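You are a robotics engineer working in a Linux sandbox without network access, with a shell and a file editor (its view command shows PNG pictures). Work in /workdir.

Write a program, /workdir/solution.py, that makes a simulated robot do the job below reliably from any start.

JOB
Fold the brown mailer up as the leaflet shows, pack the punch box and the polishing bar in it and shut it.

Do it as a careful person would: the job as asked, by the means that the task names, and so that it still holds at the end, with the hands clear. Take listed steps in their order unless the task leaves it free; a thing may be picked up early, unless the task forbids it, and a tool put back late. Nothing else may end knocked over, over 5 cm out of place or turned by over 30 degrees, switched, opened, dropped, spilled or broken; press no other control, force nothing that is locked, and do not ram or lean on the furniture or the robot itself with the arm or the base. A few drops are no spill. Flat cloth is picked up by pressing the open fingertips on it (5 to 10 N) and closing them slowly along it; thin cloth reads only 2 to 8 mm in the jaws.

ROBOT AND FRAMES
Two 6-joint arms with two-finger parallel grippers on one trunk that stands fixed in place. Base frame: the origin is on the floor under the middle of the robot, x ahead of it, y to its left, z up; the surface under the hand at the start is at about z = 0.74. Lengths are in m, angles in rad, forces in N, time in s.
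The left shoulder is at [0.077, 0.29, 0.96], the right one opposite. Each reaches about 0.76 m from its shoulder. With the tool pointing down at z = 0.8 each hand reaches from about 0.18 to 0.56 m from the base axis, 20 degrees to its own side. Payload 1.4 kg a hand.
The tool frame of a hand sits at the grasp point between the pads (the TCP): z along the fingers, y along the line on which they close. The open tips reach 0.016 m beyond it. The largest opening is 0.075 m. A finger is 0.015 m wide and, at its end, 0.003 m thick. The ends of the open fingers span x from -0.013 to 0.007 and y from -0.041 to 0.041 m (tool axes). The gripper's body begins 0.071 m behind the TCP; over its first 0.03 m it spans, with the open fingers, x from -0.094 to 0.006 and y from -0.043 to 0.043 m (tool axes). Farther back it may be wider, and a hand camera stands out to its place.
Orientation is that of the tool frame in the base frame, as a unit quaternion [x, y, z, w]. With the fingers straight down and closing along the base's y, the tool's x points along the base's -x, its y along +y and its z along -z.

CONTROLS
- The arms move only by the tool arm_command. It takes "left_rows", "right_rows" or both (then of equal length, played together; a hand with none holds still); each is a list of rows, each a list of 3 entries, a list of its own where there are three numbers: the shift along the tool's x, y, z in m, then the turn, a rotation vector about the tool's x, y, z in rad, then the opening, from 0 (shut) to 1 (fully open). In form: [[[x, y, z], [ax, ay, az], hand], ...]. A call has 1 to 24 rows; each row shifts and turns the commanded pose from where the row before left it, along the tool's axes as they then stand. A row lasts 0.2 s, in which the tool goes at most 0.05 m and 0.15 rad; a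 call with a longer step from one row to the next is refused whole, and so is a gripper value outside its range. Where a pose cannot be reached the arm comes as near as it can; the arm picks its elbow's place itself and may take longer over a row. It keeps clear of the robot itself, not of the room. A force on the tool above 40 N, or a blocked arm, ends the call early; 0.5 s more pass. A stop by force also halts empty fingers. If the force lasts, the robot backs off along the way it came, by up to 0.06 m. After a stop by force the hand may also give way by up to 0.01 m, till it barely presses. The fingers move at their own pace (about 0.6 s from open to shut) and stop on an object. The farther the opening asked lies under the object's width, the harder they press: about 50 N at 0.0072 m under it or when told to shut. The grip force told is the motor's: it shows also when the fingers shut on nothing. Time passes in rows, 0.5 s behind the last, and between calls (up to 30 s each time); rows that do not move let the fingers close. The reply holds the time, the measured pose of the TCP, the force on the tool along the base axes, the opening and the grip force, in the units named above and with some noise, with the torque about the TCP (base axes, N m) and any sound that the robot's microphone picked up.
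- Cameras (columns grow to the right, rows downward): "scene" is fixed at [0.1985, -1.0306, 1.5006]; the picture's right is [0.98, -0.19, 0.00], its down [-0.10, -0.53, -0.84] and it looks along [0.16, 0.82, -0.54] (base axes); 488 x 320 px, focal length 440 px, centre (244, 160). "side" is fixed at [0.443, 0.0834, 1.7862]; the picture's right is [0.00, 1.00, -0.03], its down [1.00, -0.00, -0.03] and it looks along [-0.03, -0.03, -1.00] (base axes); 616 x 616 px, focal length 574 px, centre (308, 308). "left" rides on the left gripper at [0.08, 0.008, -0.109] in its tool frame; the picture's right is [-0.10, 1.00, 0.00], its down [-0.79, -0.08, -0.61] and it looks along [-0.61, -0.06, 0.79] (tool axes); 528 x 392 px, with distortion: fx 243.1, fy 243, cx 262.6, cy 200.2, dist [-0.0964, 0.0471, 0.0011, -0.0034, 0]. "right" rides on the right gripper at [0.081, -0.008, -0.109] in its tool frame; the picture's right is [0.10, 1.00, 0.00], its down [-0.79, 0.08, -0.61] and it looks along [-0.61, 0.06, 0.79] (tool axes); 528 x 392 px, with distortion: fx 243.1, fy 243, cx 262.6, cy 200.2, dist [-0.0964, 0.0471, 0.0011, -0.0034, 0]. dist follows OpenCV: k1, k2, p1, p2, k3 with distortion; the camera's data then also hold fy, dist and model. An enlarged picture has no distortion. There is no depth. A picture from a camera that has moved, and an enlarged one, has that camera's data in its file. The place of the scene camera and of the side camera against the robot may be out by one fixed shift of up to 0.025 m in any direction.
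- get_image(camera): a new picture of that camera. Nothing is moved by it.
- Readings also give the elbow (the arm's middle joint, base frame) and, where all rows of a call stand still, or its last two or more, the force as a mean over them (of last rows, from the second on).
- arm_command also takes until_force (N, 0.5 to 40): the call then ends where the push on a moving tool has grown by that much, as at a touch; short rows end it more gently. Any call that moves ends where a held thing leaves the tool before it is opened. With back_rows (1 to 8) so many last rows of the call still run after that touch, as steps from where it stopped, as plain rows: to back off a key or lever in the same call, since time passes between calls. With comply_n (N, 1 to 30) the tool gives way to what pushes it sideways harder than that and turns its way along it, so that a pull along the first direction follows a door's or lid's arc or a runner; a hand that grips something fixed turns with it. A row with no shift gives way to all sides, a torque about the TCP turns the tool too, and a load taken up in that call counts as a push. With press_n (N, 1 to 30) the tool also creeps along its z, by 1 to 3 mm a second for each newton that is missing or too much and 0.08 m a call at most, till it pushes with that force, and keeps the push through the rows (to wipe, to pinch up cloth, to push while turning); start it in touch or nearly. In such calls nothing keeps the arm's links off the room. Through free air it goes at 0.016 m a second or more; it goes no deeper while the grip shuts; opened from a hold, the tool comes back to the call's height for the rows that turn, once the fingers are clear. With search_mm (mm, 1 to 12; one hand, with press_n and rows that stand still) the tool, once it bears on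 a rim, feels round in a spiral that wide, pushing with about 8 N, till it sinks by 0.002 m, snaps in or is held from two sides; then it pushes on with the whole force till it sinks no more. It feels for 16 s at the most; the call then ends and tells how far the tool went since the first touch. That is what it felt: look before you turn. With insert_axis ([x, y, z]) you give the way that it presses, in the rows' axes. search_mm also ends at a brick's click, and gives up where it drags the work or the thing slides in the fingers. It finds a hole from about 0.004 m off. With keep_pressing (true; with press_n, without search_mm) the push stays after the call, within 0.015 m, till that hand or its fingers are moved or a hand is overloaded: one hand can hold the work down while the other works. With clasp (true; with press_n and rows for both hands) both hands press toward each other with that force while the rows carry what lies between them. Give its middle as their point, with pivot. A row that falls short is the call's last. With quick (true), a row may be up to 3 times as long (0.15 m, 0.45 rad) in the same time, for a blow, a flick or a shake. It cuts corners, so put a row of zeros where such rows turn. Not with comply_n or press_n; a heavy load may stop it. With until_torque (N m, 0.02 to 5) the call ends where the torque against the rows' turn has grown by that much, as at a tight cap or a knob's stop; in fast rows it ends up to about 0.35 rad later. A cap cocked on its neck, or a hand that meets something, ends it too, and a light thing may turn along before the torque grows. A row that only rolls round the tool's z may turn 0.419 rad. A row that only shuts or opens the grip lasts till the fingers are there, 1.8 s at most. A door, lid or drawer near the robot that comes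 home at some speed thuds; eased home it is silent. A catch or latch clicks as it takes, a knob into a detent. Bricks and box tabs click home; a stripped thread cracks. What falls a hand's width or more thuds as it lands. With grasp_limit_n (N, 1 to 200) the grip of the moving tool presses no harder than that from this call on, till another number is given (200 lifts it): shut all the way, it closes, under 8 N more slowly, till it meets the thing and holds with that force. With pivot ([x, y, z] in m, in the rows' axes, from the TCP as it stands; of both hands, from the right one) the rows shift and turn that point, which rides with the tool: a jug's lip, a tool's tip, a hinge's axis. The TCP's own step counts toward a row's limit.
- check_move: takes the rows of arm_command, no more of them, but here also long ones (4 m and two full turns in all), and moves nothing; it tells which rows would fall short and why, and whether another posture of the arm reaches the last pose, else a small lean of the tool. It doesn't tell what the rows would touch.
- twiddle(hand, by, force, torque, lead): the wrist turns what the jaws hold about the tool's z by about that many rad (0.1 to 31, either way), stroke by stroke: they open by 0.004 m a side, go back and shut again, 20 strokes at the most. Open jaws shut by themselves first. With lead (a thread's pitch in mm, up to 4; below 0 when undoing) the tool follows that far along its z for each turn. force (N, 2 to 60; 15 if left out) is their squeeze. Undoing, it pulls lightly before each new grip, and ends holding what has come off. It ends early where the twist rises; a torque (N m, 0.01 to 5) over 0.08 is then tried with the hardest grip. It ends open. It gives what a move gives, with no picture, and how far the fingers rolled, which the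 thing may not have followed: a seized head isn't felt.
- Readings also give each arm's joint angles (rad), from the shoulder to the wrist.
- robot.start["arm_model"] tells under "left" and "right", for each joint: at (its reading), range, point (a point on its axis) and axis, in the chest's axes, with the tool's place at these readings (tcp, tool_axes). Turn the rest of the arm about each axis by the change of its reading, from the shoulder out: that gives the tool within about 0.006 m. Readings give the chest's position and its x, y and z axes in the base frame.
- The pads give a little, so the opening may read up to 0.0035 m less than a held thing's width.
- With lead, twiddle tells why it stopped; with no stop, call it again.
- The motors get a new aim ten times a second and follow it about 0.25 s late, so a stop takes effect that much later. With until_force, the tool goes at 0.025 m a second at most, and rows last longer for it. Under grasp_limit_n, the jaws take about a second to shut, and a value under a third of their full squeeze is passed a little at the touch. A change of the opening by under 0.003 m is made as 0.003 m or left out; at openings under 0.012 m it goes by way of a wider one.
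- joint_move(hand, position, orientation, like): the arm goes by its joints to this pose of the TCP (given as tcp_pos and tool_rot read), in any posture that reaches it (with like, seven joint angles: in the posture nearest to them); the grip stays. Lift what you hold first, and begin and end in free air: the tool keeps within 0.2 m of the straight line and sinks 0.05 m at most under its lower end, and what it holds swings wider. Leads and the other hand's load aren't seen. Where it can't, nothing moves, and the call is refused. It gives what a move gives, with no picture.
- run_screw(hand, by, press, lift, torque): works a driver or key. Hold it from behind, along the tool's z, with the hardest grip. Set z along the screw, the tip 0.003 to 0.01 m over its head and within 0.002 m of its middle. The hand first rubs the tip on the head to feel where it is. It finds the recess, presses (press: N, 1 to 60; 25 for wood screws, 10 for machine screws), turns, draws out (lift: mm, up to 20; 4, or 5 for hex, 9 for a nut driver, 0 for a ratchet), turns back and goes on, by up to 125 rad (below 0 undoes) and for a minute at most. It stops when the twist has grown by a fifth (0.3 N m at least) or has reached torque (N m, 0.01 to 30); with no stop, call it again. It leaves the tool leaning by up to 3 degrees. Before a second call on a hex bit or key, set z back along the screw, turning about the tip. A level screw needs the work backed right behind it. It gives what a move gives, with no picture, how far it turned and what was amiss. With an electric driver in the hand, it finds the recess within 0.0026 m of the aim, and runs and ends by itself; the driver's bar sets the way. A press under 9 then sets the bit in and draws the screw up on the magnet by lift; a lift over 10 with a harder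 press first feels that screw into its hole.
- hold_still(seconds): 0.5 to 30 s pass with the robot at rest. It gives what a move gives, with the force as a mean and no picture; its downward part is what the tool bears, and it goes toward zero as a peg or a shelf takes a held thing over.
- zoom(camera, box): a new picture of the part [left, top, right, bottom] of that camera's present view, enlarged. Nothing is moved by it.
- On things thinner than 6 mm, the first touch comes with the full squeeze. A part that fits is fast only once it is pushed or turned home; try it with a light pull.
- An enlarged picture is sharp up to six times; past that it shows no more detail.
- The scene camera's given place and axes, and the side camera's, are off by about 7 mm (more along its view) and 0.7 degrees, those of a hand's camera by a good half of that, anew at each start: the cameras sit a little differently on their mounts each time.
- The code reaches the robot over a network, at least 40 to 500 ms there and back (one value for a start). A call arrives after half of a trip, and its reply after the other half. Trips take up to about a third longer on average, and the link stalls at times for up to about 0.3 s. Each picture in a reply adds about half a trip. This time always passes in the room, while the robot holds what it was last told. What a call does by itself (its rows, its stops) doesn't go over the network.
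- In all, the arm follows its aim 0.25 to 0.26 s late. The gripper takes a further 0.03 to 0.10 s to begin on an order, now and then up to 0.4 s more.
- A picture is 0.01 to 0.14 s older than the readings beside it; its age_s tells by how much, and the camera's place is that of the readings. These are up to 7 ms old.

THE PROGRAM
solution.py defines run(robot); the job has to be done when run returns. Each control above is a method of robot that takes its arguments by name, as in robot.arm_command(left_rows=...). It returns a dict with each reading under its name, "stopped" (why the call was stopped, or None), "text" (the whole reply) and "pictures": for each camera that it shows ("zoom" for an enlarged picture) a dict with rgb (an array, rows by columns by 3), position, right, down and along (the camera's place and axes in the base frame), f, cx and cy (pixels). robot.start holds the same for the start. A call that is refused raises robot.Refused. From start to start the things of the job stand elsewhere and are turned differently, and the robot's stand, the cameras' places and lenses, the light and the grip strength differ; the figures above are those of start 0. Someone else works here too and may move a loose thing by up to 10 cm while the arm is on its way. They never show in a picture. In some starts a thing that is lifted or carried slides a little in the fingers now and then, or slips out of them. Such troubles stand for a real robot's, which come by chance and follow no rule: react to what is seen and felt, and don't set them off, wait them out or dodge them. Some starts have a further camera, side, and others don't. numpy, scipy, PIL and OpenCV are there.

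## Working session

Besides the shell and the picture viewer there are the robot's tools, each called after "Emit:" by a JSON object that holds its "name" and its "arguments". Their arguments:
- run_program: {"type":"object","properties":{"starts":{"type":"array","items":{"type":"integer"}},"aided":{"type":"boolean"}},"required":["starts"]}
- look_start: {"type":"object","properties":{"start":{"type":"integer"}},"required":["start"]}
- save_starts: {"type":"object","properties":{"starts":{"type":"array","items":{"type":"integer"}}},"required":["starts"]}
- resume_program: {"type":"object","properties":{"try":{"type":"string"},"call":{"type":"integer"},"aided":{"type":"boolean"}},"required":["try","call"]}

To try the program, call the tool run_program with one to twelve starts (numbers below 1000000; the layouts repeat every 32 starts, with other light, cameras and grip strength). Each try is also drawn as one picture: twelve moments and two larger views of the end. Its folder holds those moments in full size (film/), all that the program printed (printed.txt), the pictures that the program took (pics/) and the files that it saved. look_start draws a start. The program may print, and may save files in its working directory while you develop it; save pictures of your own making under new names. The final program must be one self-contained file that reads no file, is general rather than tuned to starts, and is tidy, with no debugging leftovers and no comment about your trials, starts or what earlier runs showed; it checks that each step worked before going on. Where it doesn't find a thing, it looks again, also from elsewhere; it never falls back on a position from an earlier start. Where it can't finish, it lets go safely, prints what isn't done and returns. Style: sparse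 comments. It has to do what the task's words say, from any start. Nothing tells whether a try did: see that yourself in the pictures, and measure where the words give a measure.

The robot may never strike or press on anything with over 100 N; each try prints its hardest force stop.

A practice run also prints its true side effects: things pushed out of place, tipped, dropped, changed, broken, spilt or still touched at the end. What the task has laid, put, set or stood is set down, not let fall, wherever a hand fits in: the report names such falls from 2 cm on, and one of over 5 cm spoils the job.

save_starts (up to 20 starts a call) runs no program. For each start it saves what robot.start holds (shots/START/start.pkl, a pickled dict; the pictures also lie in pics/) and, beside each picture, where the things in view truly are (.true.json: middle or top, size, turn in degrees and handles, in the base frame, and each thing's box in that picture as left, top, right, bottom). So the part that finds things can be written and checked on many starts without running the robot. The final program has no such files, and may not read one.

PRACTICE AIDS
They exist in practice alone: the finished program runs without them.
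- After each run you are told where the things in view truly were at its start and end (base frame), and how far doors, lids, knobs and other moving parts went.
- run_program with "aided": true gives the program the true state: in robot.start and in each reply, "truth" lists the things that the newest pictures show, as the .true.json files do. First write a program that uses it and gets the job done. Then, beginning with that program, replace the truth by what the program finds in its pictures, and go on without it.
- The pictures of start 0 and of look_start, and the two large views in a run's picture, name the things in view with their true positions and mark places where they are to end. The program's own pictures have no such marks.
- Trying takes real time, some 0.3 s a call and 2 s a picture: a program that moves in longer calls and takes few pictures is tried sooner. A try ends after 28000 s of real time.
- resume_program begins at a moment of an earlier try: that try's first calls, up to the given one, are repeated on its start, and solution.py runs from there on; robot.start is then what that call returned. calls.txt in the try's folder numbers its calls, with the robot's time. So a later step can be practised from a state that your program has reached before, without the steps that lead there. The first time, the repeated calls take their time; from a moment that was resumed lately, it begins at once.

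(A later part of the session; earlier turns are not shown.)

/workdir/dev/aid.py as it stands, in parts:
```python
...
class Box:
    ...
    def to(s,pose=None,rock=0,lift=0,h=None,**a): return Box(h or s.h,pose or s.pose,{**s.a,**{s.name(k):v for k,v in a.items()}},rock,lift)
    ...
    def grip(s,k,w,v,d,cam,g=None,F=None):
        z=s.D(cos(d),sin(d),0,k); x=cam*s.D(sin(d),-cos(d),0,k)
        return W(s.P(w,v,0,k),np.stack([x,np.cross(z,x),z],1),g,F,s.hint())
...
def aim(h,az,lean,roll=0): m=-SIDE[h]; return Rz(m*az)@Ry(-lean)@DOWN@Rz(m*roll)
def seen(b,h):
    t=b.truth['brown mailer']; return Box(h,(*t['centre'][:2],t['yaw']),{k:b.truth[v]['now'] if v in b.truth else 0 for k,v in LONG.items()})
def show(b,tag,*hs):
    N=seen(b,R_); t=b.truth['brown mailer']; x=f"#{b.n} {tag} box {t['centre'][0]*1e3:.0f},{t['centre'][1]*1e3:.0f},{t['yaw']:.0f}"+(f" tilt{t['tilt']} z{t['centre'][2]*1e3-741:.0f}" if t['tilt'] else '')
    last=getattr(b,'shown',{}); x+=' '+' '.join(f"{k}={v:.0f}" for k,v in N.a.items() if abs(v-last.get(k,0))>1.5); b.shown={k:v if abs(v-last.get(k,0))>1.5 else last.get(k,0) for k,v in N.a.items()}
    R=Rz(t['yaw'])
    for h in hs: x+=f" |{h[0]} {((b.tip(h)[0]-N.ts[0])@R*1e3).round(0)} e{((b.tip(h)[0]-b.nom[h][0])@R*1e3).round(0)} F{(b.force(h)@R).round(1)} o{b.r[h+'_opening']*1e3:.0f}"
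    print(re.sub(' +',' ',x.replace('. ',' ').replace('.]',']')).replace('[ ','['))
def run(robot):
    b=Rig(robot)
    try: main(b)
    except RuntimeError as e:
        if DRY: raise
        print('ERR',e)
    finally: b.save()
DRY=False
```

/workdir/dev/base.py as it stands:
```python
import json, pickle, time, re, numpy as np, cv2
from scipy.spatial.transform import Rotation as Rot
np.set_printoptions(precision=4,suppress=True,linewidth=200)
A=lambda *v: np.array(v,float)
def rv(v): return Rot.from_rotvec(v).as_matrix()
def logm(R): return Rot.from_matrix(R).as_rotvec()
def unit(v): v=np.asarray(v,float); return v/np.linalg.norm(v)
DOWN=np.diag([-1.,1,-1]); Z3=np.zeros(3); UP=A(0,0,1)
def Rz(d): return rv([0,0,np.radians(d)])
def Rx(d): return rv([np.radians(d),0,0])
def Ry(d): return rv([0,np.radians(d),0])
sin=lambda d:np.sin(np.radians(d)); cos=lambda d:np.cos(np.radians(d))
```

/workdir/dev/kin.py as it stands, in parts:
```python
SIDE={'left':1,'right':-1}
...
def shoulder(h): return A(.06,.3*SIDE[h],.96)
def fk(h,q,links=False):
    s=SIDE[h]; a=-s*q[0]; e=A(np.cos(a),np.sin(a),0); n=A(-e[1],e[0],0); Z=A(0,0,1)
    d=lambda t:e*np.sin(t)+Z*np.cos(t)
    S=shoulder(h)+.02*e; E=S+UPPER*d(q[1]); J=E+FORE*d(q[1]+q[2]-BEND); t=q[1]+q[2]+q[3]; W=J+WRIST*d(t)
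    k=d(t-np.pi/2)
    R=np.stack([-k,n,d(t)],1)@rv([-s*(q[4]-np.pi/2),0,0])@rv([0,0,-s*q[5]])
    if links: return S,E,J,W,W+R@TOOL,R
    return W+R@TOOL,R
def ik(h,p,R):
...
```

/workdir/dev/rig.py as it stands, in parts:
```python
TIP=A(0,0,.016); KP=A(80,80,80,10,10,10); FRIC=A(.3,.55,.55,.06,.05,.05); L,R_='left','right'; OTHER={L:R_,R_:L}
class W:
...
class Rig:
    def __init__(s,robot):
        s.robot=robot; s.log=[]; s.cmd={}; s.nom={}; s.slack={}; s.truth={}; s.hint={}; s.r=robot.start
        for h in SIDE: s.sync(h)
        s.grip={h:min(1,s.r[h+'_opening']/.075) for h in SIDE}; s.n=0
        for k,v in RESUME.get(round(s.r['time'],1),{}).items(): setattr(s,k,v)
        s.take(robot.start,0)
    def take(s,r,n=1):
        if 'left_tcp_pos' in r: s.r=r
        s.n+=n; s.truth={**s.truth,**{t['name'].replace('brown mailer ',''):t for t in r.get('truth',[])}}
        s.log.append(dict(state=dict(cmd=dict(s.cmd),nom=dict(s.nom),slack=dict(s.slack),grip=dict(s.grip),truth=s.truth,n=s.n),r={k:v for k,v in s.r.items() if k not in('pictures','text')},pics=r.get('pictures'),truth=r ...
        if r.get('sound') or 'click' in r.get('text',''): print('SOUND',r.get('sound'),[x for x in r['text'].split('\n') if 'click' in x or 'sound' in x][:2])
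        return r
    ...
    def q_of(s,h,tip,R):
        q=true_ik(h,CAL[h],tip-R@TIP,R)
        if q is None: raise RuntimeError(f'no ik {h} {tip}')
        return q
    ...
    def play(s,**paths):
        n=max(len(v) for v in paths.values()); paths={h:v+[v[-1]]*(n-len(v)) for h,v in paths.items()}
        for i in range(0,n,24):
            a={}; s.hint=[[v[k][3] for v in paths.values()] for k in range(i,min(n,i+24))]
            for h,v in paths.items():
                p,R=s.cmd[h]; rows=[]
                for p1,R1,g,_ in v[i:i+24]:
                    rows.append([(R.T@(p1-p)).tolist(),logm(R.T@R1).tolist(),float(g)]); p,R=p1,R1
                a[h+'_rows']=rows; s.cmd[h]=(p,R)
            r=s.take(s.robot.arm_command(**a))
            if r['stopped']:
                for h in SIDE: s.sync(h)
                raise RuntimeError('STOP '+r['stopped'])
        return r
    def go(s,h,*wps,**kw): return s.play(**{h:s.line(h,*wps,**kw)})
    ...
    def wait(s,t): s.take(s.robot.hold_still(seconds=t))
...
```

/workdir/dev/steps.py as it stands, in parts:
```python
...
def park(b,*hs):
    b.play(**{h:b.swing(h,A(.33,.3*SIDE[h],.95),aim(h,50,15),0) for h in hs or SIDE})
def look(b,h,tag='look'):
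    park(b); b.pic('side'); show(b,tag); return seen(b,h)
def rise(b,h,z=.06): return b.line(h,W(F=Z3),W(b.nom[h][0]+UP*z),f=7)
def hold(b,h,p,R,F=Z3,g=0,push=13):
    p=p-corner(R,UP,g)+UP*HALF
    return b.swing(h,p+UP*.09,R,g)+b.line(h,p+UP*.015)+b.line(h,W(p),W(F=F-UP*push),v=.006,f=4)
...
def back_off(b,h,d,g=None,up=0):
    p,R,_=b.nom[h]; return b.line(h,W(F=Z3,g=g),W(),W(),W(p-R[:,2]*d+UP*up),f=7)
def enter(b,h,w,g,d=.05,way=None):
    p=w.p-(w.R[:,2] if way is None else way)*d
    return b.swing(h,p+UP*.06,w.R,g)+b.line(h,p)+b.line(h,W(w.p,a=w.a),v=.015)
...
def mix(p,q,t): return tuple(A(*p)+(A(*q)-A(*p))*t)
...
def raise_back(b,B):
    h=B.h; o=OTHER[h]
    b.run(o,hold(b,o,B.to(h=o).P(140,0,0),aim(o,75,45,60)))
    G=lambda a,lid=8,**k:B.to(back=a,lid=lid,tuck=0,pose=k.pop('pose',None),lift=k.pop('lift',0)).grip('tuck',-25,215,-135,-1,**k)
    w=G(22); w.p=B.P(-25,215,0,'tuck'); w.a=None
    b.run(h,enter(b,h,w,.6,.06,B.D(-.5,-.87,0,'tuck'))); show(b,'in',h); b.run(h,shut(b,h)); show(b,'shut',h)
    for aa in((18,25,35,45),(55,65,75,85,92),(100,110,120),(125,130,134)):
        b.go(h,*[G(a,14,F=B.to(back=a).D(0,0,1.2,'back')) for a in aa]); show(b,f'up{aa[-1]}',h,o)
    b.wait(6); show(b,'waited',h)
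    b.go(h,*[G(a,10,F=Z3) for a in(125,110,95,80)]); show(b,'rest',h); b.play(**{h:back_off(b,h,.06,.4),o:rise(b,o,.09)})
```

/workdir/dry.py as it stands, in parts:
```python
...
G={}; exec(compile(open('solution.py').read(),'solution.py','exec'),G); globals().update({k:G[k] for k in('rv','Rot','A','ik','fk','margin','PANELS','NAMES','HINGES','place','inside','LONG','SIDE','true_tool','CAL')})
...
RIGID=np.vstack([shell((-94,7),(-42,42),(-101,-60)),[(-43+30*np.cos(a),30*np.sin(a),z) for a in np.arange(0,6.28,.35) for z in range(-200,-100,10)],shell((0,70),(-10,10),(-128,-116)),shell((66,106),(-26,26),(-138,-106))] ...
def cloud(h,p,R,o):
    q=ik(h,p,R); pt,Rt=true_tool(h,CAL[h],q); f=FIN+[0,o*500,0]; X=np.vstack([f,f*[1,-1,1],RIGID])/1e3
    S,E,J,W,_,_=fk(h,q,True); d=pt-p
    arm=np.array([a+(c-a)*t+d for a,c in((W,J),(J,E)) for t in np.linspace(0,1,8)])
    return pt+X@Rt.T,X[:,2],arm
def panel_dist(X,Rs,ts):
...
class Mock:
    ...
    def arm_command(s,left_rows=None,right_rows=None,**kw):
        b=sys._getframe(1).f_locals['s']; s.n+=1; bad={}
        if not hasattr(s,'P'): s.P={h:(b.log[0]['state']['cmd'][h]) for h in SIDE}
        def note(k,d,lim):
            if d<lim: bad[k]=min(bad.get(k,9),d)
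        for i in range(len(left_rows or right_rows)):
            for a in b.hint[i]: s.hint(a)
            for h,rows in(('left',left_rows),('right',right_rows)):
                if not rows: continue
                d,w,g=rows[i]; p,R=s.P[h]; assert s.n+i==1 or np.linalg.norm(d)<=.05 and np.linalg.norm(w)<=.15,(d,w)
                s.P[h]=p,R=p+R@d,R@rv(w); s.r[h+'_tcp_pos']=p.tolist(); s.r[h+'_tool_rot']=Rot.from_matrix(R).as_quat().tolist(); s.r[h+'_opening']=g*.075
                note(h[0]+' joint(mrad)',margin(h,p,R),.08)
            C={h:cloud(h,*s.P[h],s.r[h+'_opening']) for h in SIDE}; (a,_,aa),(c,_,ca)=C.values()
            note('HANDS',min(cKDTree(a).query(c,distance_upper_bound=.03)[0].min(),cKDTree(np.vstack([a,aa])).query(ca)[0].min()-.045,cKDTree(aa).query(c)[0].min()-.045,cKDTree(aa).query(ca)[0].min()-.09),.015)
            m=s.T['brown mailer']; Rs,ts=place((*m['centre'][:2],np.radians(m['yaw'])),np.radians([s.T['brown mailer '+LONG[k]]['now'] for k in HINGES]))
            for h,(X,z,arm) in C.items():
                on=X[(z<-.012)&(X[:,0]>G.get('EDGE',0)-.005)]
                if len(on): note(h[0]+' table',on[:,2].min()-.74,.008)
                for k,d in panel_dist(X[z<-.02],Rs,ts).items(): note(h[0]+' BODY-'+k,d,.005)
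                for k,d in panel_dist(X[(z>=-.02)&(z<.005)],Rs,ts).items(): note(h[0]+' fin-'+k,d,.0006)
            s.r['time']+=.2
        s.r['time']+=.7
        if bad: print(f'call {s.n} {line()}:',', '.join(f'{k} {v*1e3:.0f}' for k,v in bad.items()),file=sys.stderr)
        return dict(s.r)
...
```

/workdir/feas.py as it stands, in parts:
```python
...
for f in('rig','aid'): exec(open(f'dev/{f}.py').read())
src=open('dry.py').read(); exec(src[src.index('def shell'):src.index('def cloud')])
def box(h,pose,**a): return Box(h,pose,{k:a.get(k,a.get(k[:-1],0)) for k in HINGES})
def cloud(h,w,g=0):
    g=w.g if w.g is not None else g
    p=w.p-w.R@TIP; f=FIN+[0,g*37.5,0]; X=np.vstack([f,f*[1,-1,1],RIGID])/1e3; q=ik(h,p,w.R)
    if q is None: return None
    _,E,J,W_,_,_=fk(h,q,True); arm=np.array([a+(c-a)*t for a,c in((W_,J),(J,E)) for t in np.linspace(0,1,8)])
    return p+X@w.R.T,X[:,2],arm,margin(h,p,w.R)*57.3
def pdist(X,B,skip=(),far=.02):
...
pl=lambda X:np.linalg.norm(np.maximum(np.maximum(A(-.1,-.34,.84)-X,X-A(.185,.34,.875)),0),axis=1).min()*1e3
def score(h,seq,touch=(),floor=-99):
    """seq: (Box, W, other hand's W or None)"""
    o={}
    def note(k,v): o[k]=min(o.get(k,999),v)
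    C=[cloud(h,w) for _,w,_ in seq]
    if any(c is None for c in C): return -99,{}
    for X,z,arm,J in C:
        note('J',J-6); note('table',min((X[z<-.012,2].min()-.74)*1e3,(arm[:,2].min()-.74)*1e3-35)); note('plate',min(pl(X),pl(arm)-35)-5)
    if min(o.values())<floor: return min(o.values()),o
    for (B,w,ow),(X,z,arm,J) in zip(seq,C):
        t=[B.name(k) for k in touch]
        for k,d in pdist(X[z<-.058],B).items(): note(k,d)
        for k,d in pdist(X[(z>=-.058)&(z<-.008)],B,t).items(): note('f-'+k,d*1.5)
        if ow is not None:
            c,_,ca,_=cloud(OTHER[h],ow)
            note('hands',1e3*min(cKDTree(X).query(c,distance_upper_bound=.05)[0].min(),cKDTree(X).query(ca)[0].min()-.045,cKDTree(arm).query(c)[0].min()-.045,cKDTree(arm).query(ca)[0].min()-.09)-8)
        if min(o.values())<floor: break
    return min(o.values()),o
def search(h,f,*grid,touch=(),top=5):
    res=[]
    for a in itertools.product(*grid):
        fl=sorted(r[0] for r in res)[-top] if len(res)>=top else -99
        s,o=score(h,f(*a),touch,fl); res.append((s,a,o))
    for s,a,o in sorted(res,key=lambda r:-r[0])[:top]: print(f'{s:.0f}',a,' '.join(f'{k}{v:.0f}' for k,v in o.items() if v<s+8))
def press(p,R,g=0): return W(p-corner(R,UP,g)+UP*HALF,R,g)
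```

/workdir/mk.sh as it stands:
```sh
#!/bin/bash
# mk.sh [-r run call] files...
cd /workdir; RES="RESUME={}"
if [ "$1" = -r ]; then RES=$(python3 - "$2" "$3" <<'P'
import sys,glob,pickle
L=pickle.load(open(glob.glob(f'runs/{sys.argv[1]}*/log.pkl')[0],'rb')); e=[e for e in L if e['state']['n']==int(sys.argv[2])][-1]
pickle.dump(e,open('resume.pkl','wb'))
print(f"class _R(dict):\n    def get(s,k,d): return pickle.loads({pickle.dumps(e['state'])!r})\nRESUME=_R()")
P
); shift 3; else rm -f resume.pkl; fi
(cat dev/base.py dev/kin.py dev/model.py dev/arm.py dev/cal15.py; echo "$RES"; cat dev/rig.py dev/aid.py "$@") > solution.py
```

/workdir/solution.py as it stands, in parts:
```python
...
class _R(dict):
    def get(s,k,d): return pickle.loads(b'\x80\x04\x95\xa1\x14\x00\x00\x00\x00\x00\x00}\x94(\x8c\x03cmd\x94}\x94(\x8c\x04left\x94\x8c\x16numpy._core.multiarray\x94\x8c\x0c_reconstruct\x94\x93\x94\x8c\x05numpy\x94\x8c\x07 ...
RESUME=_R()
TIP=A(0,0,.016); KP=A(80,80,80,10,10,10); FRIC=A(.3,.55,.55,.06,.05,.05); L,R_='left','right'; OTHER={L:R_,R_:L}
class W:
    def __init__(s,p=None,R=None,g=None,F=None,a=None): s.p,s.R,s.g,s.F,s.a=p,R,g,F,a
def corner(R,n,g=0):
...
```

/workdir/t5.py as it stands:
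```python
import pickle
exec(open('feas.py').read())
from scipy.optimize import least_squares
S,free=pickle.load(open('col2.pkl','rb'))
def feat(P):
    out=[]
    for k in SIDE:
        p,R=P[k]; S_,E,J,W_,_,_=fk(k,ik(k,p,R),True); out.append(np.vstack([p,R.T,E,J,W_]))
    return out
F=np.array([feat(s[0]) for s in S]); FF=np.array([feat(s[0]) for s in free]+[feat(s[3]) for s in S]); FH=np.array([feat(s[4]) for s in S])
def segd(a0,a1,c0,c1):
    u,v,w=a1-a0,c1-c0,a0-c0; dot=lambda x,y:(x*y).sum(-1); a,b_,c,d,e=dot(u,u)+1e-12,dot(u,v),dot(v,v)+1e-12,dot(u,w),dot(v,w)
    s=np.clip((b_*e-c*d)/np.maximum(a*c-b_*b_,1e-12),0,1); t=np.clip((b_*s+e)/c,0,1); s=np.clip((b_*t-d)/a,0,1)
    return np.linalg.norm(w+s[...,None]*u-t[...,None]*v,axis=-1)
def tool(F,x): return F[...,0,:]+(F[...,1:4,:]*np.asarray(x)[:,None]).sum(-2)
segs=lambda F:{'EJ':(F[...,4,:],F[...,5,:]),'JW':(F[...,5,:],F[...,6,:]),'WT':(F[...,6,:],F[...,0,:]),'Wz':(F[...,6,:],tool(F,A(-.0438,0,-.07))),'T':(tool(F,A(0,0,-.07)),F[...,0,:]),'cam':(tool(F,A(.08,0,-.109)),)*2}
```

Emit:
{"name": "resume_program", "arguments": {"try": "028_start15", "call": 48, "aided": false}}

```text
start 15: the program ran to its end; ended at 142 s after 161 calls; force stops 0; side effects: mailer flap is still touched; mailer right side is still touched; mailer right roll is still touched; picture: runs/031_start15/film.png
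truly, at the start (base frame, m): brown mailer middle [0.432, 0.01, 0.741], turned -82.0 degrees; punch box middle [0.43, 0.319, 0.748], turned -140.0 degrees; brown mailer inside top [0.436, 0.011, 0.743], turned -82.0 degrees; polishing bar middle [0.533, -0.288, 0.748], turned -51.0 degrees; brown mailer left front ear middle [0.343, 0.093, 0.741], turned to -0.0 degrees (shut 90.0, open 0.0); brown mailer left outer wall middle [0.416, 0.117, 0.741], turned to -0.0 degrees (shut 90.0, open 0.0); brown mailer left wall top middle [0.411, 0.149, 0.741], turned to -0.0 degrees (shut 90.0, open 0.0); brown mailer left inner wall middle [0.407, 0.181, 0.741], turned to -0.0 degrees (shut 90.0, open 0.0); brown mailer front wall middle [0.356, -0.001, 0.741], turned to 0.0 degrees (shut 90.0, open 0.0); brown mailer left back ear middle [0.493, 0.116, 0.741], turned to 0.0 degrees (shut 90.0, open 0.0); brown mailer right front ear middle [0.372, -0.096, 0.741], turned to -0.0 degrees (shut 90.0, open 0.0); brown mailer back wall middle [0.509, 0.021, 0.741], turned to -0.0 degrees (shut 90.0, open 0.0); brown mailer right outer wall middle [0.448, -0.097, 0.741], turned to -0.0 degrees (shut 90.0, open 0.0); brown mailer left lid wing middle [0.57, 0.12, 0.741], turned to 0.0 degrees (shut 90.0, open 0.0); brown mailer right wall top middle [0.453, -0.129, 0.741], turned to -0.0 degrees (shut 90.0, open 0.0); brown mailer right back ear middle [0.521, -0.073, 0.741], turned to 0.0 degrees (shut 90.0, open 0.0)
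truly, at the end (base frame, m): brown mailer middle [0.434, 0.035, 0.742], turned -25.0 degrees; punch box middle [0.43, 0.319, 0.748], turned -140.0 degrees; brown mailer inside top [0.435, 0.039, 0.743], turned -25.0 degrees; polishing bar middle [0.533, -0.288, 0.748], turned -51.0 degrees; brown mailer right wall top middle [0.561, -0.024, 0.741], turned to 0.9 degrees (shut 90.0, open 0.0); brown mailer tuck flap middle [0.445, 0.06, 0.912], turned to 1.8 degrees (shut 90.0, open 0.0); brown mailer right inner wall middle [0.59, -0.037, 0.742], turned to 0.4 degrees (shut 90.0, open 0.0); brown mailer right outer wall middle [0.532, -0.01, 0.742], turned to -0.5 degrees (shut 90.0, open 0.0); brown mailer right front ear middle [0.498, -0.053, 0.769], turned to -1.3 degrees (shut 90.0, open 0.0); brown mailer lid middle [0.454, 0.079, 0.843], turned to 29.0 degrees (shut 90.0, open 0.0); brown mailer right back ear middle [0.543, 0.044, 0.769], turned to 0.3 degrees (shut 90.0, open 0.0); brown mailer right lid wing middle [0.534, 0.041, 0.843], turned to 0.3 degrees (shut 90.0, open 0.0); brown mailer left lid wing middle [0.373, 0.116, 0.843], turned to 0.2 degrees (shut 90.0, open 0.0); brown mailer back wall middle [0.456, 0.084, 0.771], turned to 77.3 degrees (shut 90.0, open 0.0); brown mailer front wall middle [0.412, -0.012, 0.77], turned to 79.9 degrees (shut 90.0, open 0.0); brown mailer left back ear middle [0.37, 0.124, 0.769], turned to 0.2 degrees (shut 90.0, open 0.0)
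truly, parts that move: brown mailer left front ear turns from 90 (shut) to 0 (open) degrees: -0 at the start, -0 to -0 on the way, -0 at the end; brown mailer left outer wall turns from 90 (shut) to 0 (open) degrees: -0 at the start, -0 to -0 on the way, -0 at the end; brown mailer left wall top turns from 90 (shut) to 0 (open) degrees: -0 at the start, -0 to -0 on the way, -0 at the end; brown mailer left inner wall turns from 90 (shut) to 0 (open) degrees: -0 at the start, -0 to -0 on the way, -0 at the end; brown mailer front wall turns from 90 (shut) to 0 (open) degrees: 0 at the start, 0 to 80 on the way, 79.9 at the end; brown mailer left back ear turns from 90 (shut) to 0 (open) degrees: 0 at the start, 0 to 0.2 on the way, 0.2 at the end; brown mailer right front ear turns from 90 (shut) to 0 (open) degrees: -0 at the start, -1.3 to -0 on the way, -1.3 at the end; brown mailer back wall turns from 90 (shut) to 0 (open) degrees: -0 at the start, -0 to 79.6 on the way, 77.3 at the end
```

```bash
cd /workdir && cat > t.py <<'E'
exec(open('t5.py').read())
D=pickle.load(open('runs/031_start15/col.pkl','rb')); B0=box(L,(.434,.035,-25),front=80,back=79,lid=30); import copy
n=0
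for tag,c0,path,t,ml,mr,cr,_ in D:
    m=re.findall(r'would fall short: .*?\(row (\d+): (.*?); short by ([\d.]+) m and ([\d.]+) rad',t)
    if not m or 'other arm' not in m[0][1]: continue
    n+=1
    if n%3 and tag=='held': continue
    i=int(m[0][0])-1; p,R=path[i]; r=R@c0[1].T; B=copy.copy(B0); B.Rs=r@B0.Rs; B.ts=p+(B0.ts-c0[0])@r.T
    XL=cloud(L,W(p+R@TIP,R,0))[0]; s=f'{tag} {i} {m[0][2]}'
    for nm,(pp,RR) in(('meas',mr),('cmd',cr)):
        X,z,arm,_=cloud(R_,W(pp+RR@TIP,RR,0)); d=pdist(X,B,far=.15)
        s+=f' | {nm} hands {cKDTree(X).query(XL)[0].min()*1e3:.0f} arm {cKDTree(arm).query(XL)[0].min()*1e3:.0f} '+' '.join(f'{k}{d.get(k,999):.0f}' for k in('tuck','lid','wingR'))
    print(s)
print(n,len(D))
E
python3 t.py
```

```text
held 15 0.008 | meas hands 28 arm 30 tuck7 lid0 wingR0 | cmd hands 53 arm 30 tuck22 lid0 wingR0
held 17 0.003 | meas hands 1 arm 50 tuck0 lid0 wingR0 | cmd hands 32 arm 40 tuck20 lid14 wingR4
held 22 0.007 | meas hands 1 arm 39 tuck0 lid0 wingR32 | cmd hands 5 arm 47 tuck3 lid0 wingR25
held 22 0.007 | meas hands 1 arm 36 tuck0 lid0 wingR11 | cmd hands 20 arm 50 tuck16 lid0 wingR17
held 14 0.008 | meas hands 39 arm 16 tuck16 lid0 wingR0 | cmd hands 65 arm 46 tuck49 lid10 wingR0
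held 14 0.008 | meas hands 86 arm 77 tuck62 lid48 wingR7 | cmd hands 119 arm 69 tuck95 lid71 wingR38
held 16 0.004 | meas hands 1 arm 51 tuck0 lid0 wingR0 | cmd hands 35 arm 41 tuck22 lid12 wingR0
held 12 0.003 | meas hands 42 arm 31 tuck23 lid6 wingR0 | cmd hands 84 arm 36 tuck80 lid56 wingR51
held 14 0.008 | meas hands 75 arm 72 tuck56 lid42 wingR22 | cmd hands 107 arm 65 tuck89 lid60 wingR30
held 17 0.005 | meas hands 88 arm 48 tuck60 lid5 wingR1 | cmd hands 115 arm 69 tuck87 lid50 wingR39
held 16 0.006 | meas hands 22 arm 90 tuck22 lid43 wingR9 | cmd hands 47 arm 62 tuck21 lid10 wingR0
open 16 0.004 | meas hands 6 arm 65 tuck0 lid0 wingR0 | cmd hands 35 arm 48 tuck22 lid16 wingR0
open 17 0.009 | meas hands 20 arm 44 tuck0 lid0 wingR0 | cmd hands 38 arm 47 tuck20 lid0 wingR10
open 15 0.007 | meas hands 42 arm 16 tuck14 lid0 wingR0 | cmd hands 59 arm 45 tuck46 lid7 wingR0
open 12 0.008 | meas hands 25 arm 32 tuck16 lid20 wingR23 | cmd hands 61 arm 36 tuck62 lid58 wingR44
open 13 0.008 | meas hands 92 arm 49 tuck76 lid30 wingR0 | cmd hands 124 arm 71 tuck98 lid53 wingR48
open 18 0.004 | meas hands 19 arm 48 tuck1 lid0 wingR16 | cmd hands 37 arm 51 tuck3 lid0 wingR0
open 17 0.005 | meas hands 133 arm 73 tuck117 lid56 wingR57 | cmd hands 161 arm 84 tuck147 lid104 wingR104
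open 16 0.005 | meas hands 31 arm 55 tuck5 lid0 wingR0 | cmd hands 55 arm 57 tuck47 lid0 wingR18
open 20 0.008 | meas hands 1 arm 39 tuck0 lid0 wingR0 | cmd hands 43 arm 52 tuck32 lid0 wingR41
open 23 0.004 | meas hands 1 arm 60 tuck0 lid0 wingR11 | cmd hands 19 arm 65 tuck0 lid0 wingR13
open 17 0.005 | meas hands 29 arm 28 tuck10 lid0 wingR0 | cmd hands 61 arm 55 tuck57 lid8 wingR8
open 8 0.007 | meas hands 66 arm 50 tuck52 lid38 wingR18 | cmd hands 113 arm 66 tuck104 lid78 wingR67
open 13 0.006 | meas hands 45 arm 29 tuck10 lid2 wingR0 | cmd hands 77 arm 40 tuck55 lid13 wingR0
46 160
```

```bash
cd /workdir && cat > t.py <<'E'
exec(open('t5.py').read())
D=pickle.load(open('runs/031_start15/col.pkl','rb')); data=[(s[0],s[1],s[1]) for s in S]
for tag,c0,path,t,ml,mr,cr,_ in D:
    m=re.findall(r'would fall short: .*?\(row (\d+): (.*?); short by ([\d.]+) m and ([\d.]+) rad',t)
    if m and 'other arm' in m[0][1]: data.append(({L:path[int(m[0][0])-2],R_:mr},0,0))
r=pickle.load(open('runs/029_start15/log.pkl','rb'))[-1]['r']; data.append(({k:(np.array(r[k+'_tcp_pos']),Rot.from_quat(r[k+'_tool_rot']).as_matrix()) for k in SIDE},0,0))
def parts(k,p,R,g):
    X=cloud(k,W(p+R@TIP,R,g))[0]; q=ik(k,p,R); S_,E,J,W_,_,_=fk(k,q,True); d=unit(W_-J); n=unit(np.cross(UP,W_-shoulder(k))); f=unit(J-E)
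    return X,W_,np.cross(d,n),d,J,np.cross(f,n),E
P=[[parts(k,*p[k],g) for k in SIDE] for p,g,_ in data]
hh=np.array([cKDTree(a[0]).query(c[0])[0].min() for a,c in P])
def caps(o,x):
    X,W_,k,d,J,kf,E=o
    return [(W_+k*x[0]+d*x[1],W_+k*x[2]+d*x[1],x[3]),(J,W_+k*x[0]*x[8],x[4]),(J+kf*x[7],E+kf*x[5],x[6])]
def dist(x):
    out=[]
    for (a,c),h in zip(P,hh):
        A_,C=caps(a,x),caps(c,x); ds=[h]
        for X,K in((a[0][::5],C),(c[0][::5],A_)): ds+=[segd(X,X,p[None],q[None]).min()-r for p,q,r in K]
        ds+=[segd(p,q,p2,q2)-r-r2 for p,q,r in A_ for p2,q2,r2 in C]; out.append(min(ds))
    return np.array(out)
for sg in(1,-1):
    x=A(sg*.04,0,sg*.07,.036,.034,sg*.05,.032,0,.5); s=least_squares(lambda y:np.r_[dist(y)-.001,(y-x)*.05],x,loss='soft_l1',f_scale=.004,max_nfev=12,diff_step=None)
    print(s.x,s.cost,(np.percentile(dist(s.x),[0,2,10,50,90,98,100])*1e3).round(0),dist(s.x)[-1])
E
time python3 t.py
```

```text
[ 0.0838  0.0065  0.0831  0.0256 -0.0034  0.0554  0.0427 -0.0043  0.4493] 0.005400600047390114 [-32. -19.  -7.   1.   8.  24.  42.] 0.03989372232995359
[-0.0028  0.0062 -0.0837  0.0076  0.0086 -0.0561  0.0519 -0.0017  0.4974] 0.009802961633816673 [-40. -17.  -2.   1.  24.  43.  51.] 0.039055702797860865
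real	0m47.684s
user	0m47.775s
sys	0m0.088s
```

```bash
cd /workdir && python3 - <<'E'
s=open('t.py').read(); s=s[:s.index('for sg in')]+'''
for x in (A(.04,0,.09,.04,.036,.06,.036,0,.5),A(-.04,0,-.09,.04,.036,-.06,.036,0,.5),A(.04,0,.09,.04,.036,-.06,.036,0,.5),A(-.04,0,-.09,.04,.036,.06,.036,0,.5)):
    d=dist(x); print((np.percentile(d,[0,2,10,25,50,90,98,100])*1e3).round(0),d[-1])
'''
exec(s)
E
```

```text
[-39. -36. -29. -20. -11.   3.  21.  32.] 0.03173082775871073
[-34. -23.  -6.   1.   1.  28.  48.  63.] 0.05498911144354373
[-56. -37. -29. -20. -10.   6.  36.  57.] 0.05498911144354373
[-34. -23.  -8.   1.   1.  28.  49.  77.] 0.06506408540209385
```

```bash
cd /workdir && python3 - <<'E'
s=open('t.py').read(); s=s[:s.index('def caps')]
for mode in('mr','cr'):
  exec(s.replace('R_:mr','R_:'+mode).replace("; data.append(({k:","; 0 and data.append(({k:"))
  from scipy.optimize import minimize
  Q=[[np.array([p[a][i] for p in P]) for i in range(7)] for a in(0,1)]
  for a in(0,1):
    X=Q[a][0]; o=Q[1-a]; d=np.minimum(segd(X,X,o[4][:,None],o[6][:,None]+.06*o[5][:,None]),segd(X,X,o[1][:,None]-.05*o[3][:,None],o[1][:,None]+.08*o[2][:,None]))
    Q[a][0]=np.take_along_axis(X,np.argsort(d,1)[:,:120:2,None],1)
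  def caps(o,x):
    X,W_,k,d,J,kf,E=o
    return [(W_+k*x[0]+d*x[1],W_+k*x[2]+d*x[1],x[3]),(J,W_+k*x[8],x[4]),(J+kf*x[7],E+kf*x[5],x[6])]
  def dist(x):
    A_,C=caps(Q[0],x),caps(Q[1],x); ds=[hh]
    for X,K in((Q[0][0],C),(Q[1][0],A_)): ds+=[segd(X,X,p[:,None],q[:,None]).min(1)-r for p,q,r in K]
    ds+=[segd(p,q,p2,q2)-r-r2 for p,q,r in A_ for p2,q2,r2 in C]; return np.min(ds,0)
  x=A(.04,0,.09,.035,.03,.06,.03,0,.03)
  r=minimize(lambda y:np.sum(np.hypot(dist(y/100)-.001,.003)),x*100,method='Powell',options=dict(maxfev=900,xtol=.02)); x=r.x/100; d=dist(x)
  print(mode,x,r.fun,(np.percentile(d[:394],[0,2,10,50,90,98,100])*1e3).round(0),(np.percentile(d[394:],[0,10,50,90,100])*1e3).round(0))
E
```

```text
mr [ 0.0878  0.0017  0.0963  0.0196  0.0061  0.0912  0.0399 -0.0015  0.0451] 2.7620952572388937 [-20. -16.  -5.   1.   7.  15.  21.] [-35. -25.   3.  27.  46.]
cr [ 0.0846  0.0002  0.0846  0.0232 -0.0071  0.0568  0.0449 -0.0029  0.03  ] 2.6192575072499173 [-28. -18.  -5.   1.   6.  13.  24.] [-14.  -9.   5.  29.  45.]
```

```bash
cd /workdir && python3 - <<'E'
s=open('dry.py').read()
s=s.replace('''def cloud(h,p,R,o):''','''def balls(h,q):
    S,E,J,W,_,_=fk(h,q,True); u=lambda v:v/np.linalg.norm(v); n=u(np.cross([0,0,1],W-S)); k=np.cross(u(W-J),n); E=E+.057*np.cross(u(J-E),n)
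    return np.array([[*(a+(c-a)*t),r] for a,c,r,m in((W+.04*k,W+.088*k,.04,3),(W,J,.032,3),(J,E,.046,12)) for t in np.linspace(0,1,m)])
def apart(a,aa,c,ca):
    ta,tc=cKDTree(a),cKDTree(c)
    return min(ta.query(c,distance_upper_bound=.06)[0].min(),(ta.query(ca[:,:3])[0]-ca[:,3]).min(),(tc.query(aa[:,:3])[0]-aa[:,3]).min(),(np.linalg.norm(aa[:,None,:3]-ca[:,:3],axis=2)-aa[:,3:]-ca[:,3]).min()-.015)
def cloud(h,p,R,o):''')
s=s.replace("    arm=np.array([a+(c-a)*t+d for a,c in((W,J),(J,E)) for t in np.linspace(0,1,8)])\n","    arm=balls(h,q)\n")
i=s.index("            note('HANDS'"); j=s.index('\n',i); s=s[:i]+"            note('HANDS',apart(a,aa,c,ca),.015)"+s[j:]
s=s.replace("s.P={h:(b.log[0]['state']['cmd'][h]) for h in SIDE}","s.P={h:(b.log[0]['state']['cmd'][h]) for h in SIDE}")
open('dry.py','w').write(s)
s=open('feas.py').read()
s=s.replace("arm=np.array([a+(c-a)*t for a,c in((W_,J),(J,E)) for t in np.linspace(0,1,8)])","arm=balls(h,q)").replace("pl(arm)-35","pl(arm[:,:3])-35")
i=s.index("            note('hands'"); j=s.index('\n',i); s=s[:i]+"            note('hands',1e3*apart(X,arm,c,ca)-5)"+s[j:]
s=s.replace("src.index('def cloud')","src.index('def cloud')")
open('feas.py','w').write(s)
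s=open('dev/rig.py').read()
s=s.replace("            if r['stopped']:","            if short:=[v for k,v in r.items() if 'out of reach' in k]: r['stopped']=r['stopped'] or str(short)\n            if r['stopped']:")
s=s.replace("        s.take(robot.start,0)","        if DRY: s.cmd={h:(lambda q:fk(h,q))(s.q_of(h,*s.nom[h][:2])) for h in SIDE}\n        s.take(robot.start,0)")
open('dev/rig.py','w').write(s)
E
cat > t.py <<'E'
exec(open('feas.py').read())
for x in(.41,.455):
  def f(w,d,y1,yaw1):
    s=[]; p0=(x,.04,-27); H=press(box(R_,p0).P(140,0,0),aim(R_,75,45,60))
    for a,l,p,H in((0,14,p0,H),(40,25,p0,H),(85,25,p0,H),(90,20,(x,y1,yaw1),None),(136,8,(x,y1,yaw1),None),(78,15,(max(x,.43),0,-90),None)):
        B=box(L,p,front=80,back=a,lid=l); s.append((B,B.grip('tuck',w,215,d,-1,0),H))
    return s[1:]
  search(L,f,(-35,-25,-10),(-145,-135,-125),(0,.04,.1),(-27,-50,-70,-90),touch=('tuck',),top=4)
E
python3 t.py
```

```text
24 (-35, -125, 0, -70) J27 plate24
24 (-35, -125, 0.04, -70) J27 plate24
22 (-35, -125, 0.1, -27) J22 plate27
21 (-35, -125, 0.04, -27) J21 plate27
19 (-10, -125, 0, -50) J19
19 (-10, -125, 0, -70) J19
19 (-10, -125, 0, -90) J19
19 (-10, -125, 0.04, -27) J19
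```

```bash
cd /workdir && cat > t.py <<'E'
exec(open('feas.py').read())
for x in(.43,.455):
 for k,s in(('fear',-1),('bear',1)):
  def f(d,cam,y,yaw):
    o=[]; p=(x,y,yaw); H=press(box(L,p).P(125,0,0),aim(L,60,45,60))
    for a in(0,40,80,115,150):
        B=box(R_,p,front=82,back=80,lid=15).to(**{k:a}); o.append((B,B.grip(k,98,s*83,-s*d,cam,0),H))
    return o[::-1]
  print(x,k); search(R_,f,(60,75,90,105,120,135,150),(1,-1),(0,.06,-.06),(-90,-110,-70),touch=(k,),top=4)
E
python3 t.py
```

```text
0.43 fear
1 (75, -1, 0, -70) f-front1
1 (75, -1, 0.06, -70) J5 f-front1
1 (75, -1, -0.06, -70) f-front1
0 (60, -1, 0, -70) J3 f-front0
0.43 bear
0 (90, -1, 0, -110) lid0 tuck0 wingR0 f-back5 f-lid0 f-wingR0
0 (90, -1, 0.06, -110) J0 lid0 tuck0 wingR0 f-back5 f-lid0 f-wingR0
0 (90, -1, -0.06, -90) J3 lid0 tuck0 wingR0 f-back5 f-lid0 f-wingR0
0 (90, -1, -0.06, -110) lid0 tuck0 wingR0 f-back5 f-lid0 f-wingR0
0.455 fear
1 (75, -1, 0, -70) f-front1
1 (75, -1, 0.06, -70) J7 f-front1
1 (75, -1, -0.06, -70) f-front1
0 (60, -1, 0, -70) J5 f-front0
0.455 bear
0 (90, -1, 0, -110) J2 lid0 tuck0 wingR0 f-back5 f-lid0 f-wingR0
0 (90, -1, -0.06, -110) lid0 tuck0 wingR0 f-back5 f-lid0 f-wingR0
0 (105, -1, 0, -110) J0 lid0 tuck0 wingR0 f-lid0 f-wingR0
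0 (105, -1, -0.06, -90) J5 lid0 tuck0 wingR0 f-lid0 f-wingR0
```

```bash
cd /workdir
python3 - <<'E'
s=open('dev/steps.py').read()
s=s[:s.index('    for aa in((18,25,35,45)')]+'''    b.go(h,*[G(a,l,F=B.to(back=a).D(0,0,1.2,'back')) for a,l in((18,14),(25,16),(35,18),(45,20),(55,22),(65,22),(75,22),(85,22),(92,20))]); show(b,'up',h,o)
    b.go(h,W(F=-3*UP)); b.run(o,rise(b,o,.05)); park(b,o); show(b,'alone',h)
    p1=(.44,0,-90)
    b.go(h,*[G(92,20,pose=mix(B.pose,p1,t),F=-1*UP) for t in np.linspace(0,1,10)[1:]]); show(b,'turned',h)
    b.go(h,*[G(a,l,pose=p1,F=-3.5*UP) for a,l in((100,18),(110,15),(120,12),(128,10),(134,8),(138,8))],v=.015); show(b,'over',h); b.wait(7); show(b,'waited',h)
    b.go(h,*[G(a,12,pose=p1,F=-UP) for a in(125,110,95,80)]); show(b,'rest',h); b.run(h,back_off(b,h,.06,.4))
def fork(B,s,w,n,z,lean,tilt,o,F=None):
    """Jaws across the front (s=-1) or back wall, the inner pad's tip n inside it."""
    t=lambda a,c:B.D(a,s*c*sin(tilt),c*cos(tilt)); az=t(-sin(lean),-cos(lean)); ax=t(-cos(lean),sin(lean))
    return W(B.P(w,s*(47.5-n),z)+B.D(0,s*cos(tilt),-sin(tilt))*o/2e3,np.stack([ax,np.cross(az,ax),az],1),o/75,F)
def ear(b,B,s):
    h=B.h; o=OTHER[h]; K=lambda *a:fork(B,s,*a); k='fear' if s<0 else 'bear'
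    w=K(110,-20,14,28,16,30); b.run(h,enter(b,h,w,w.g,.05,B.D(-1,0,-.5)))
    for ww in([K(110,0,14,28,16,30),K(106,14,16,30,12,30)],[K(95,25,24,40,5,34),K(80,26,31,47,4,34)],[K(62,22,31,47,4,30)],[K(60,14,31,47,4,21),K(60,7,31,47,4,13),K(60,2,31,47,4,7),W(),W()]):
        b.go(h,*ww,v=.008); show(b,k,h)
    b.wait(3); b.go(h,K(62,12,31,47,4,20),K(70,22,31,47,4,30),K(100,22,36,47,4,30),K(130,22,50,47,4,30),v=.015); show(b,'out')
    b.go(h,K(165,22,75,40,4,30))
def ears(b,B):
    h=B.h; o=OTHER[h]
    b.run(o,hold(b,o,B.P(0,0,0),aim(o,80,35),push=15))
    for s in(-1,1): ear(b,B,s)
    b.run(o,back_off(b,o,.12))
'''
s=s.replace("grip('tuck',-25,215,-135,-1,**k)","grip('tuck',-25,215,-130,-1,**k)")
open('dev/steps.py','w').write(s)
E
cat > dev/m.py <<'E'
def main(b):
    B=seen(b,L); raise_back(b,B); B=look(b,R_)
    ears(b,B); B=look(b,L); ears(b,B); look(b,L)
E
./mk.sh -r 028 43 dev/steps.py dev/m.py && python3 dry.py
```

```text
FAIL limit left [0.03 1.23 0.62 1.56 1.06 1.52] [0.5229 0.1605 0.8347] ['main:81', 'ears:77', 'ear:69', 'enter:31']call 3 raise_back:56<main:80: l BODY-tuck 1, l fin-tuck 0
call 4 raise_back:57<main:80: l BODY-tuck 0, l fin-tuck 0
call 5 raise_back:58<main:80: l BODY-tuck 0, l fin-tuck 0
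call 6 raise_back:58<main:80: l BODY-tuck 0, l fin-tuck 0
call 7 park:3<raise_back:58: l BODY-tuck 0, l fin-tuck 0
call 8 raise_back:60<main:80: l BODY-tuck 0, l fin-tuck 0
call 9 raise_back:61<main:80: l BODY-tuck 0, l fin-tuck 0
call 10 raise_back:62<main:80: l BODY-tuck 0, l fin-tuck 0
call 13 ears:76<main:81: l BODY-tuck 4
call 16 ear:71<ears:77: r fin-fearR 0
call 17 ear:71<ears:77: r fin-fearR 0, r BODY-fearR 5
call 18 ear:71<ears:77: r BODY-fearR 0, r fin-fearR 0, r fin-front 0
call 19 ear:71<ears:77: r BODY-fearR 0, r fin-front 0, r fin-fearR 0
call 20 ear:72<ears:77: r BODY-fearR 0, r fin-front 0, r fin-fearR 0
call 22 ear:69<ears:77: r joint(mrad) 15
call 23 ear:71<ears:77: r fin-bearR 0
call 24 ear:71<ears:77: r fin-bearR 0, r BODY-bearR 5
call 25 ear:71<ears:77: r BODY-bearR 0, r fin-bearR 0, r fin-back 0, r BODY-wingR 1
call 26 ear:71<ears:77: r BODY-bearR 0, r BODY-wingR 0, r fin-back 0, r fin-bearR 0
call 27 ear:72<ears:77: r BODY-bearR 0, r BODY-wingR 1, r fin-back 0, r fin-bearR 0
call 31 ears:76<main:81: r BODY-tuck 4
call 34 ear:71<ears:77: l fin-fearL 0
call 35 ear:71<ears:77: l fin-fearL 0, l BODY-fearL 5
call 36 ear:71<ears:77: l BODY-fearL 0, l fin-fearL 0, l fin-front 0
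call 37 ear:71<ears:77: l BODY-fearL 0, l fin-front 0, l fin-fearL 0
call 38 ear:72<ears:77: l BODY-fearL 0, l fin-front 0, l fin-fearL 0
```

```bash
cd /workdir
cat > t.py <<'E'
exec(open('feas.py').read())
for x in(.42,.45):
 for k,s in(('fear',-1),('bear',1)):
  def f(d,cam,w,v):
    o=[]; p=(x,0,-90); H=press(box(L,p).P(125,0,0),aim(L,60,45,60))
    for a in(0,40,80,105,130):
        B=box(R_,p,front=82,back=80,lid=15).to(**{k:a}); o.append((B,B.grip(k,w,s*v,-s*d,cam,0),H))
    return o[::-1]
  print(x,k); search(R_,f,(60,70,80,90,100,110,120,130,140,150),(1,-1),(98,106),(75,85),touch=(k,),top=4)
E
python3 t.py
```

```text
0.42 fear
0 (110, -1, 98, 75) J2 lid0 tuck0 wingR0 f-lid0 f-wingR0
0 (110, -1, 98, 85) J2 lid0 tuck0 wingR0 f-lid0 f-wingR0
0 (110, -1, 106, 75) J2 lid0 tuck0 wingR0 f-lid0 f-wingR0
0 (110, -1, 106, 85) J0 lid0 tuck0 wingR0 f-lid0 f-wingR0
0.42 bear
0 (90, -1, 106, 75) J2 lid0 tuck0 wingR0 f-back0 f-lid0 f-wingR0
0 (100, -1, 98, 75) lid0 tuck0 wingR0 f-back0 f-lid0 f-wingR0
0 (100, -1, 98, 85) lid0 tuck0 wingR0 f-lid0 f-wingR0
0 (100, -1, 106, 75) lid0 tuck0 wingR0 f-back1 f-lid0 f-wingR0
0.45 fear
0 (100, -1, 98, 75) J0 lid0 tuck0 wingR0 f-lid0 f-wingR0
0 (100, -1, 106, 75) J1 lid0 tuck0 wingR0 f-lid0 f-wingR0
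0 (100, -1, 106, 85) J1 lid0 tuck0 wingR0 f-lid0 f-wingR0
-0 (100, -1, 98, 85) J-0 lid0 tuck0 wingR0 f-lid0 f-wingR0
0.45 bear
0 (100, -1, 98, 75) J0 lid0 tuck0 wingR0 f-back0 f-lid0 f-wingR0
0 (100, -1, 106, 75) J3 lid0 tuck0 wingR0 f-back1 f-lid0 f-wingR0
0 (110, -1, 98, 75) lid0 tuck0 wingR0 f-back5 f-lid0 f-wingR0
0 (110, -1, 98, 85) lid0 tuck0 wingR0 f-lid0 f-wingR0
```

```bash
cd /workdir && cat > t.py <<'E'
exec(open('feas.py').read())
x=.43
for k,s,cands in(('fear',-1,((90,-1),(75,-1))),('bear',1,((130,1),(140,1),(150,1)))):
  for d,cam in cands:
    p=(x,0,-90); H=press(box(L,p).P(125,0,0),aim(L,60,45,60))
    for a in(0,45,90,110,130):
        B=box(R_,p,front=82,back=80,lid=15).to(**{k:a}); w=B.grip(k,102,s*80,-s*d,cam,0); sc,o=score(R_,[(B,w,H)],(k,)); q=ik(R_,w.p-w.R@TIP,w.R)
        print(k,d,cam,a,None if q is None else np.degrees(q).round(0),' '.join(f'{k}{v:.0f}' for k,v in o.items() if v<15))
E
python3 t.py | sed 's/\. / /g; s/  */ /g'
```

```text
fear 90 -1 0 [ 28 26 120 27 94 118.] J-6
fear 90 -1 45 [ 27 34 104 34 94 72.] wingR10
fear 90 -1 90 [32 42 90 41 94 32.] lid2 tuck2 wingR2 f-lid0 f-wingR0
fear 90 -1 110 [35 44 87 43 95 15.] lid0 tuck0 wingR0 f-lid0
fear 90 -1 130 [38 45 86 43 95 -2.] lid1 tuck0 f-front15
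fear 75 -1 0 [ 35 31 110 41 107 126.] J-14
fear 75 -1 45 [ 34 31 109 30 109 78.] 
fear 75 -1 90 [ 36 32 109 20 103 33.] 
fear 75 -1 110 [ 37 32 108 18 99 15.] lid13 wingR12 f-front11
fear 75 -1 130 [ 38 33 108 18 94 -4.] lid13 tuck14 f-front5
bear 130 1 0 [ 6 58 80 47 49 98.] J14
bear 130 1 45 [ 17 33 128 -8 70 160.] J-48
bear 130 1 90 [ 40 33 123 0 109 -144.] J-32 tuck1 f-front0 f-fearR0
bear 130 1 110 [ 46 42 104 23 119 -118.] J-6 front3 tuck0 f-front0
bear 130 1 130 [ 48 58 75 52 123 -93.] front0 tuck0 f-front0
bear 140 1 0 [ 4 61 82 42 39 96.] table3
bear 140 1 45 [ 16 36 136 -29 66 162.] J-50
bear 140 1 90 [ 42 36 130 -17 116 -145.] J-33 front6 tuck15 fearR9 f-front0 f-fearR0
bear 140 1 110 [ 49 44 108 13 128 -118.] J-6 front0 tuck3 fearR14 f-front0
bear 140 1 130 [ 50 61 75 50 132 -90.] front0 tuck0 fearL4 f-front0 hands-2
bear 150 1 0 [ 2 64 83 38 30 95.] table-17 innerR7 f-innerR0
bear 150 1 45 [ 15 44 140 -52 63 166.] J-54 table3 fearR14 innerR1 f-innerR1
bear 150 1 90 [ 45 41 134 -36 123 -148.] J-36 table12 front0 fearR1 f-front0 f-fearR0
bear 150 1 110 [ 51 48 112 1 138 -120.] J-8 table10 front0 fearR8 f-front0
bear 150 1 130 [ 52 65 75 50 142 -87.] table5 floor2 front0 tuck9 fearL6 f-floor3 f-front0 hands-27
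```

```bash
cd /workdir && sed -i "s/(('fear',-1,((90,-1),(75,-1))),('bear',1,((130,1),(140,1),(150,1))))/(('bear',1,((125,-1),(135,-1),(145,-1))),)/" t.py && python3 t.py | sed 's/\. / /g; s/  */ /g'
```

```text
bear 125 -1 0 [ 16 55 71 53 54 -70.] lid2 tuck7 wingR0 f-lid11 f-wingR0
bear 125 -1 45 [ 22 38 101 17 74 -17.] lid0 tuck0 wingR0 f-lid8 f-wingR0
bear 125 -1 90 [ 32 38 98 22 103 30.] lid0 tuck0 wingR2 f-lid0 f-wingR0
bear 125 -1 110 [ 35 45 86 36 113 52.] lid0 tuck0 wingR0 f-lid0 f-wingR0
bear 125 -1 130 [ 37 55 67 57 118 75.] lid0 tuck0 wingR0 f-lid0 f-wingR0
bear 135 -1 0 [ 12 54 77 47 44 -72.] wingR4 f-wingR0
bear 135 -1 45 [ 21 33 114 -1 70 -16.] lid6 tuck6 wingR3 f-lid13 f-wingR0
bear 135 -1 90 [ 34 34 110 6 109 29.] lid1 tuck0 wingR5 f-lid0 f-tuck9 f-wingR0
bear 135 -1 110 [ 39 41 95 25 121 52.] lid0 tuck0 wingR5 f-lid0 f-tuck15 f-wingR0
bear 135 -1 130 [ 41 54 71 53 128 78.] front15 lid0 tuck0 wingR6 f-lid0 f-tuck15 f-wingR0
bear 145 -1 0 [ 9 54 81 42 34 -74.] table12 wingR12 f-wingR1
bear 145 -1 45 [ 19 32 125 -20 67 -13.] wingR12 f-wingR0
bear 145 -1 90 [ 37 32 120 -11 115 28.] lid12 tuck8 f-lid7 f-tuck8 f-wingR13
bear 145 -1 110 [ 42 40 103 14 130 52.] lid0 tuck0 f-lid0 f-tuck2 f-wingR10
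bear 145 -1 130 [ 44 54 75 50 138 81.] front1 lid0 tuck0 f-lid0 f-tuck2 f-wingR13
```

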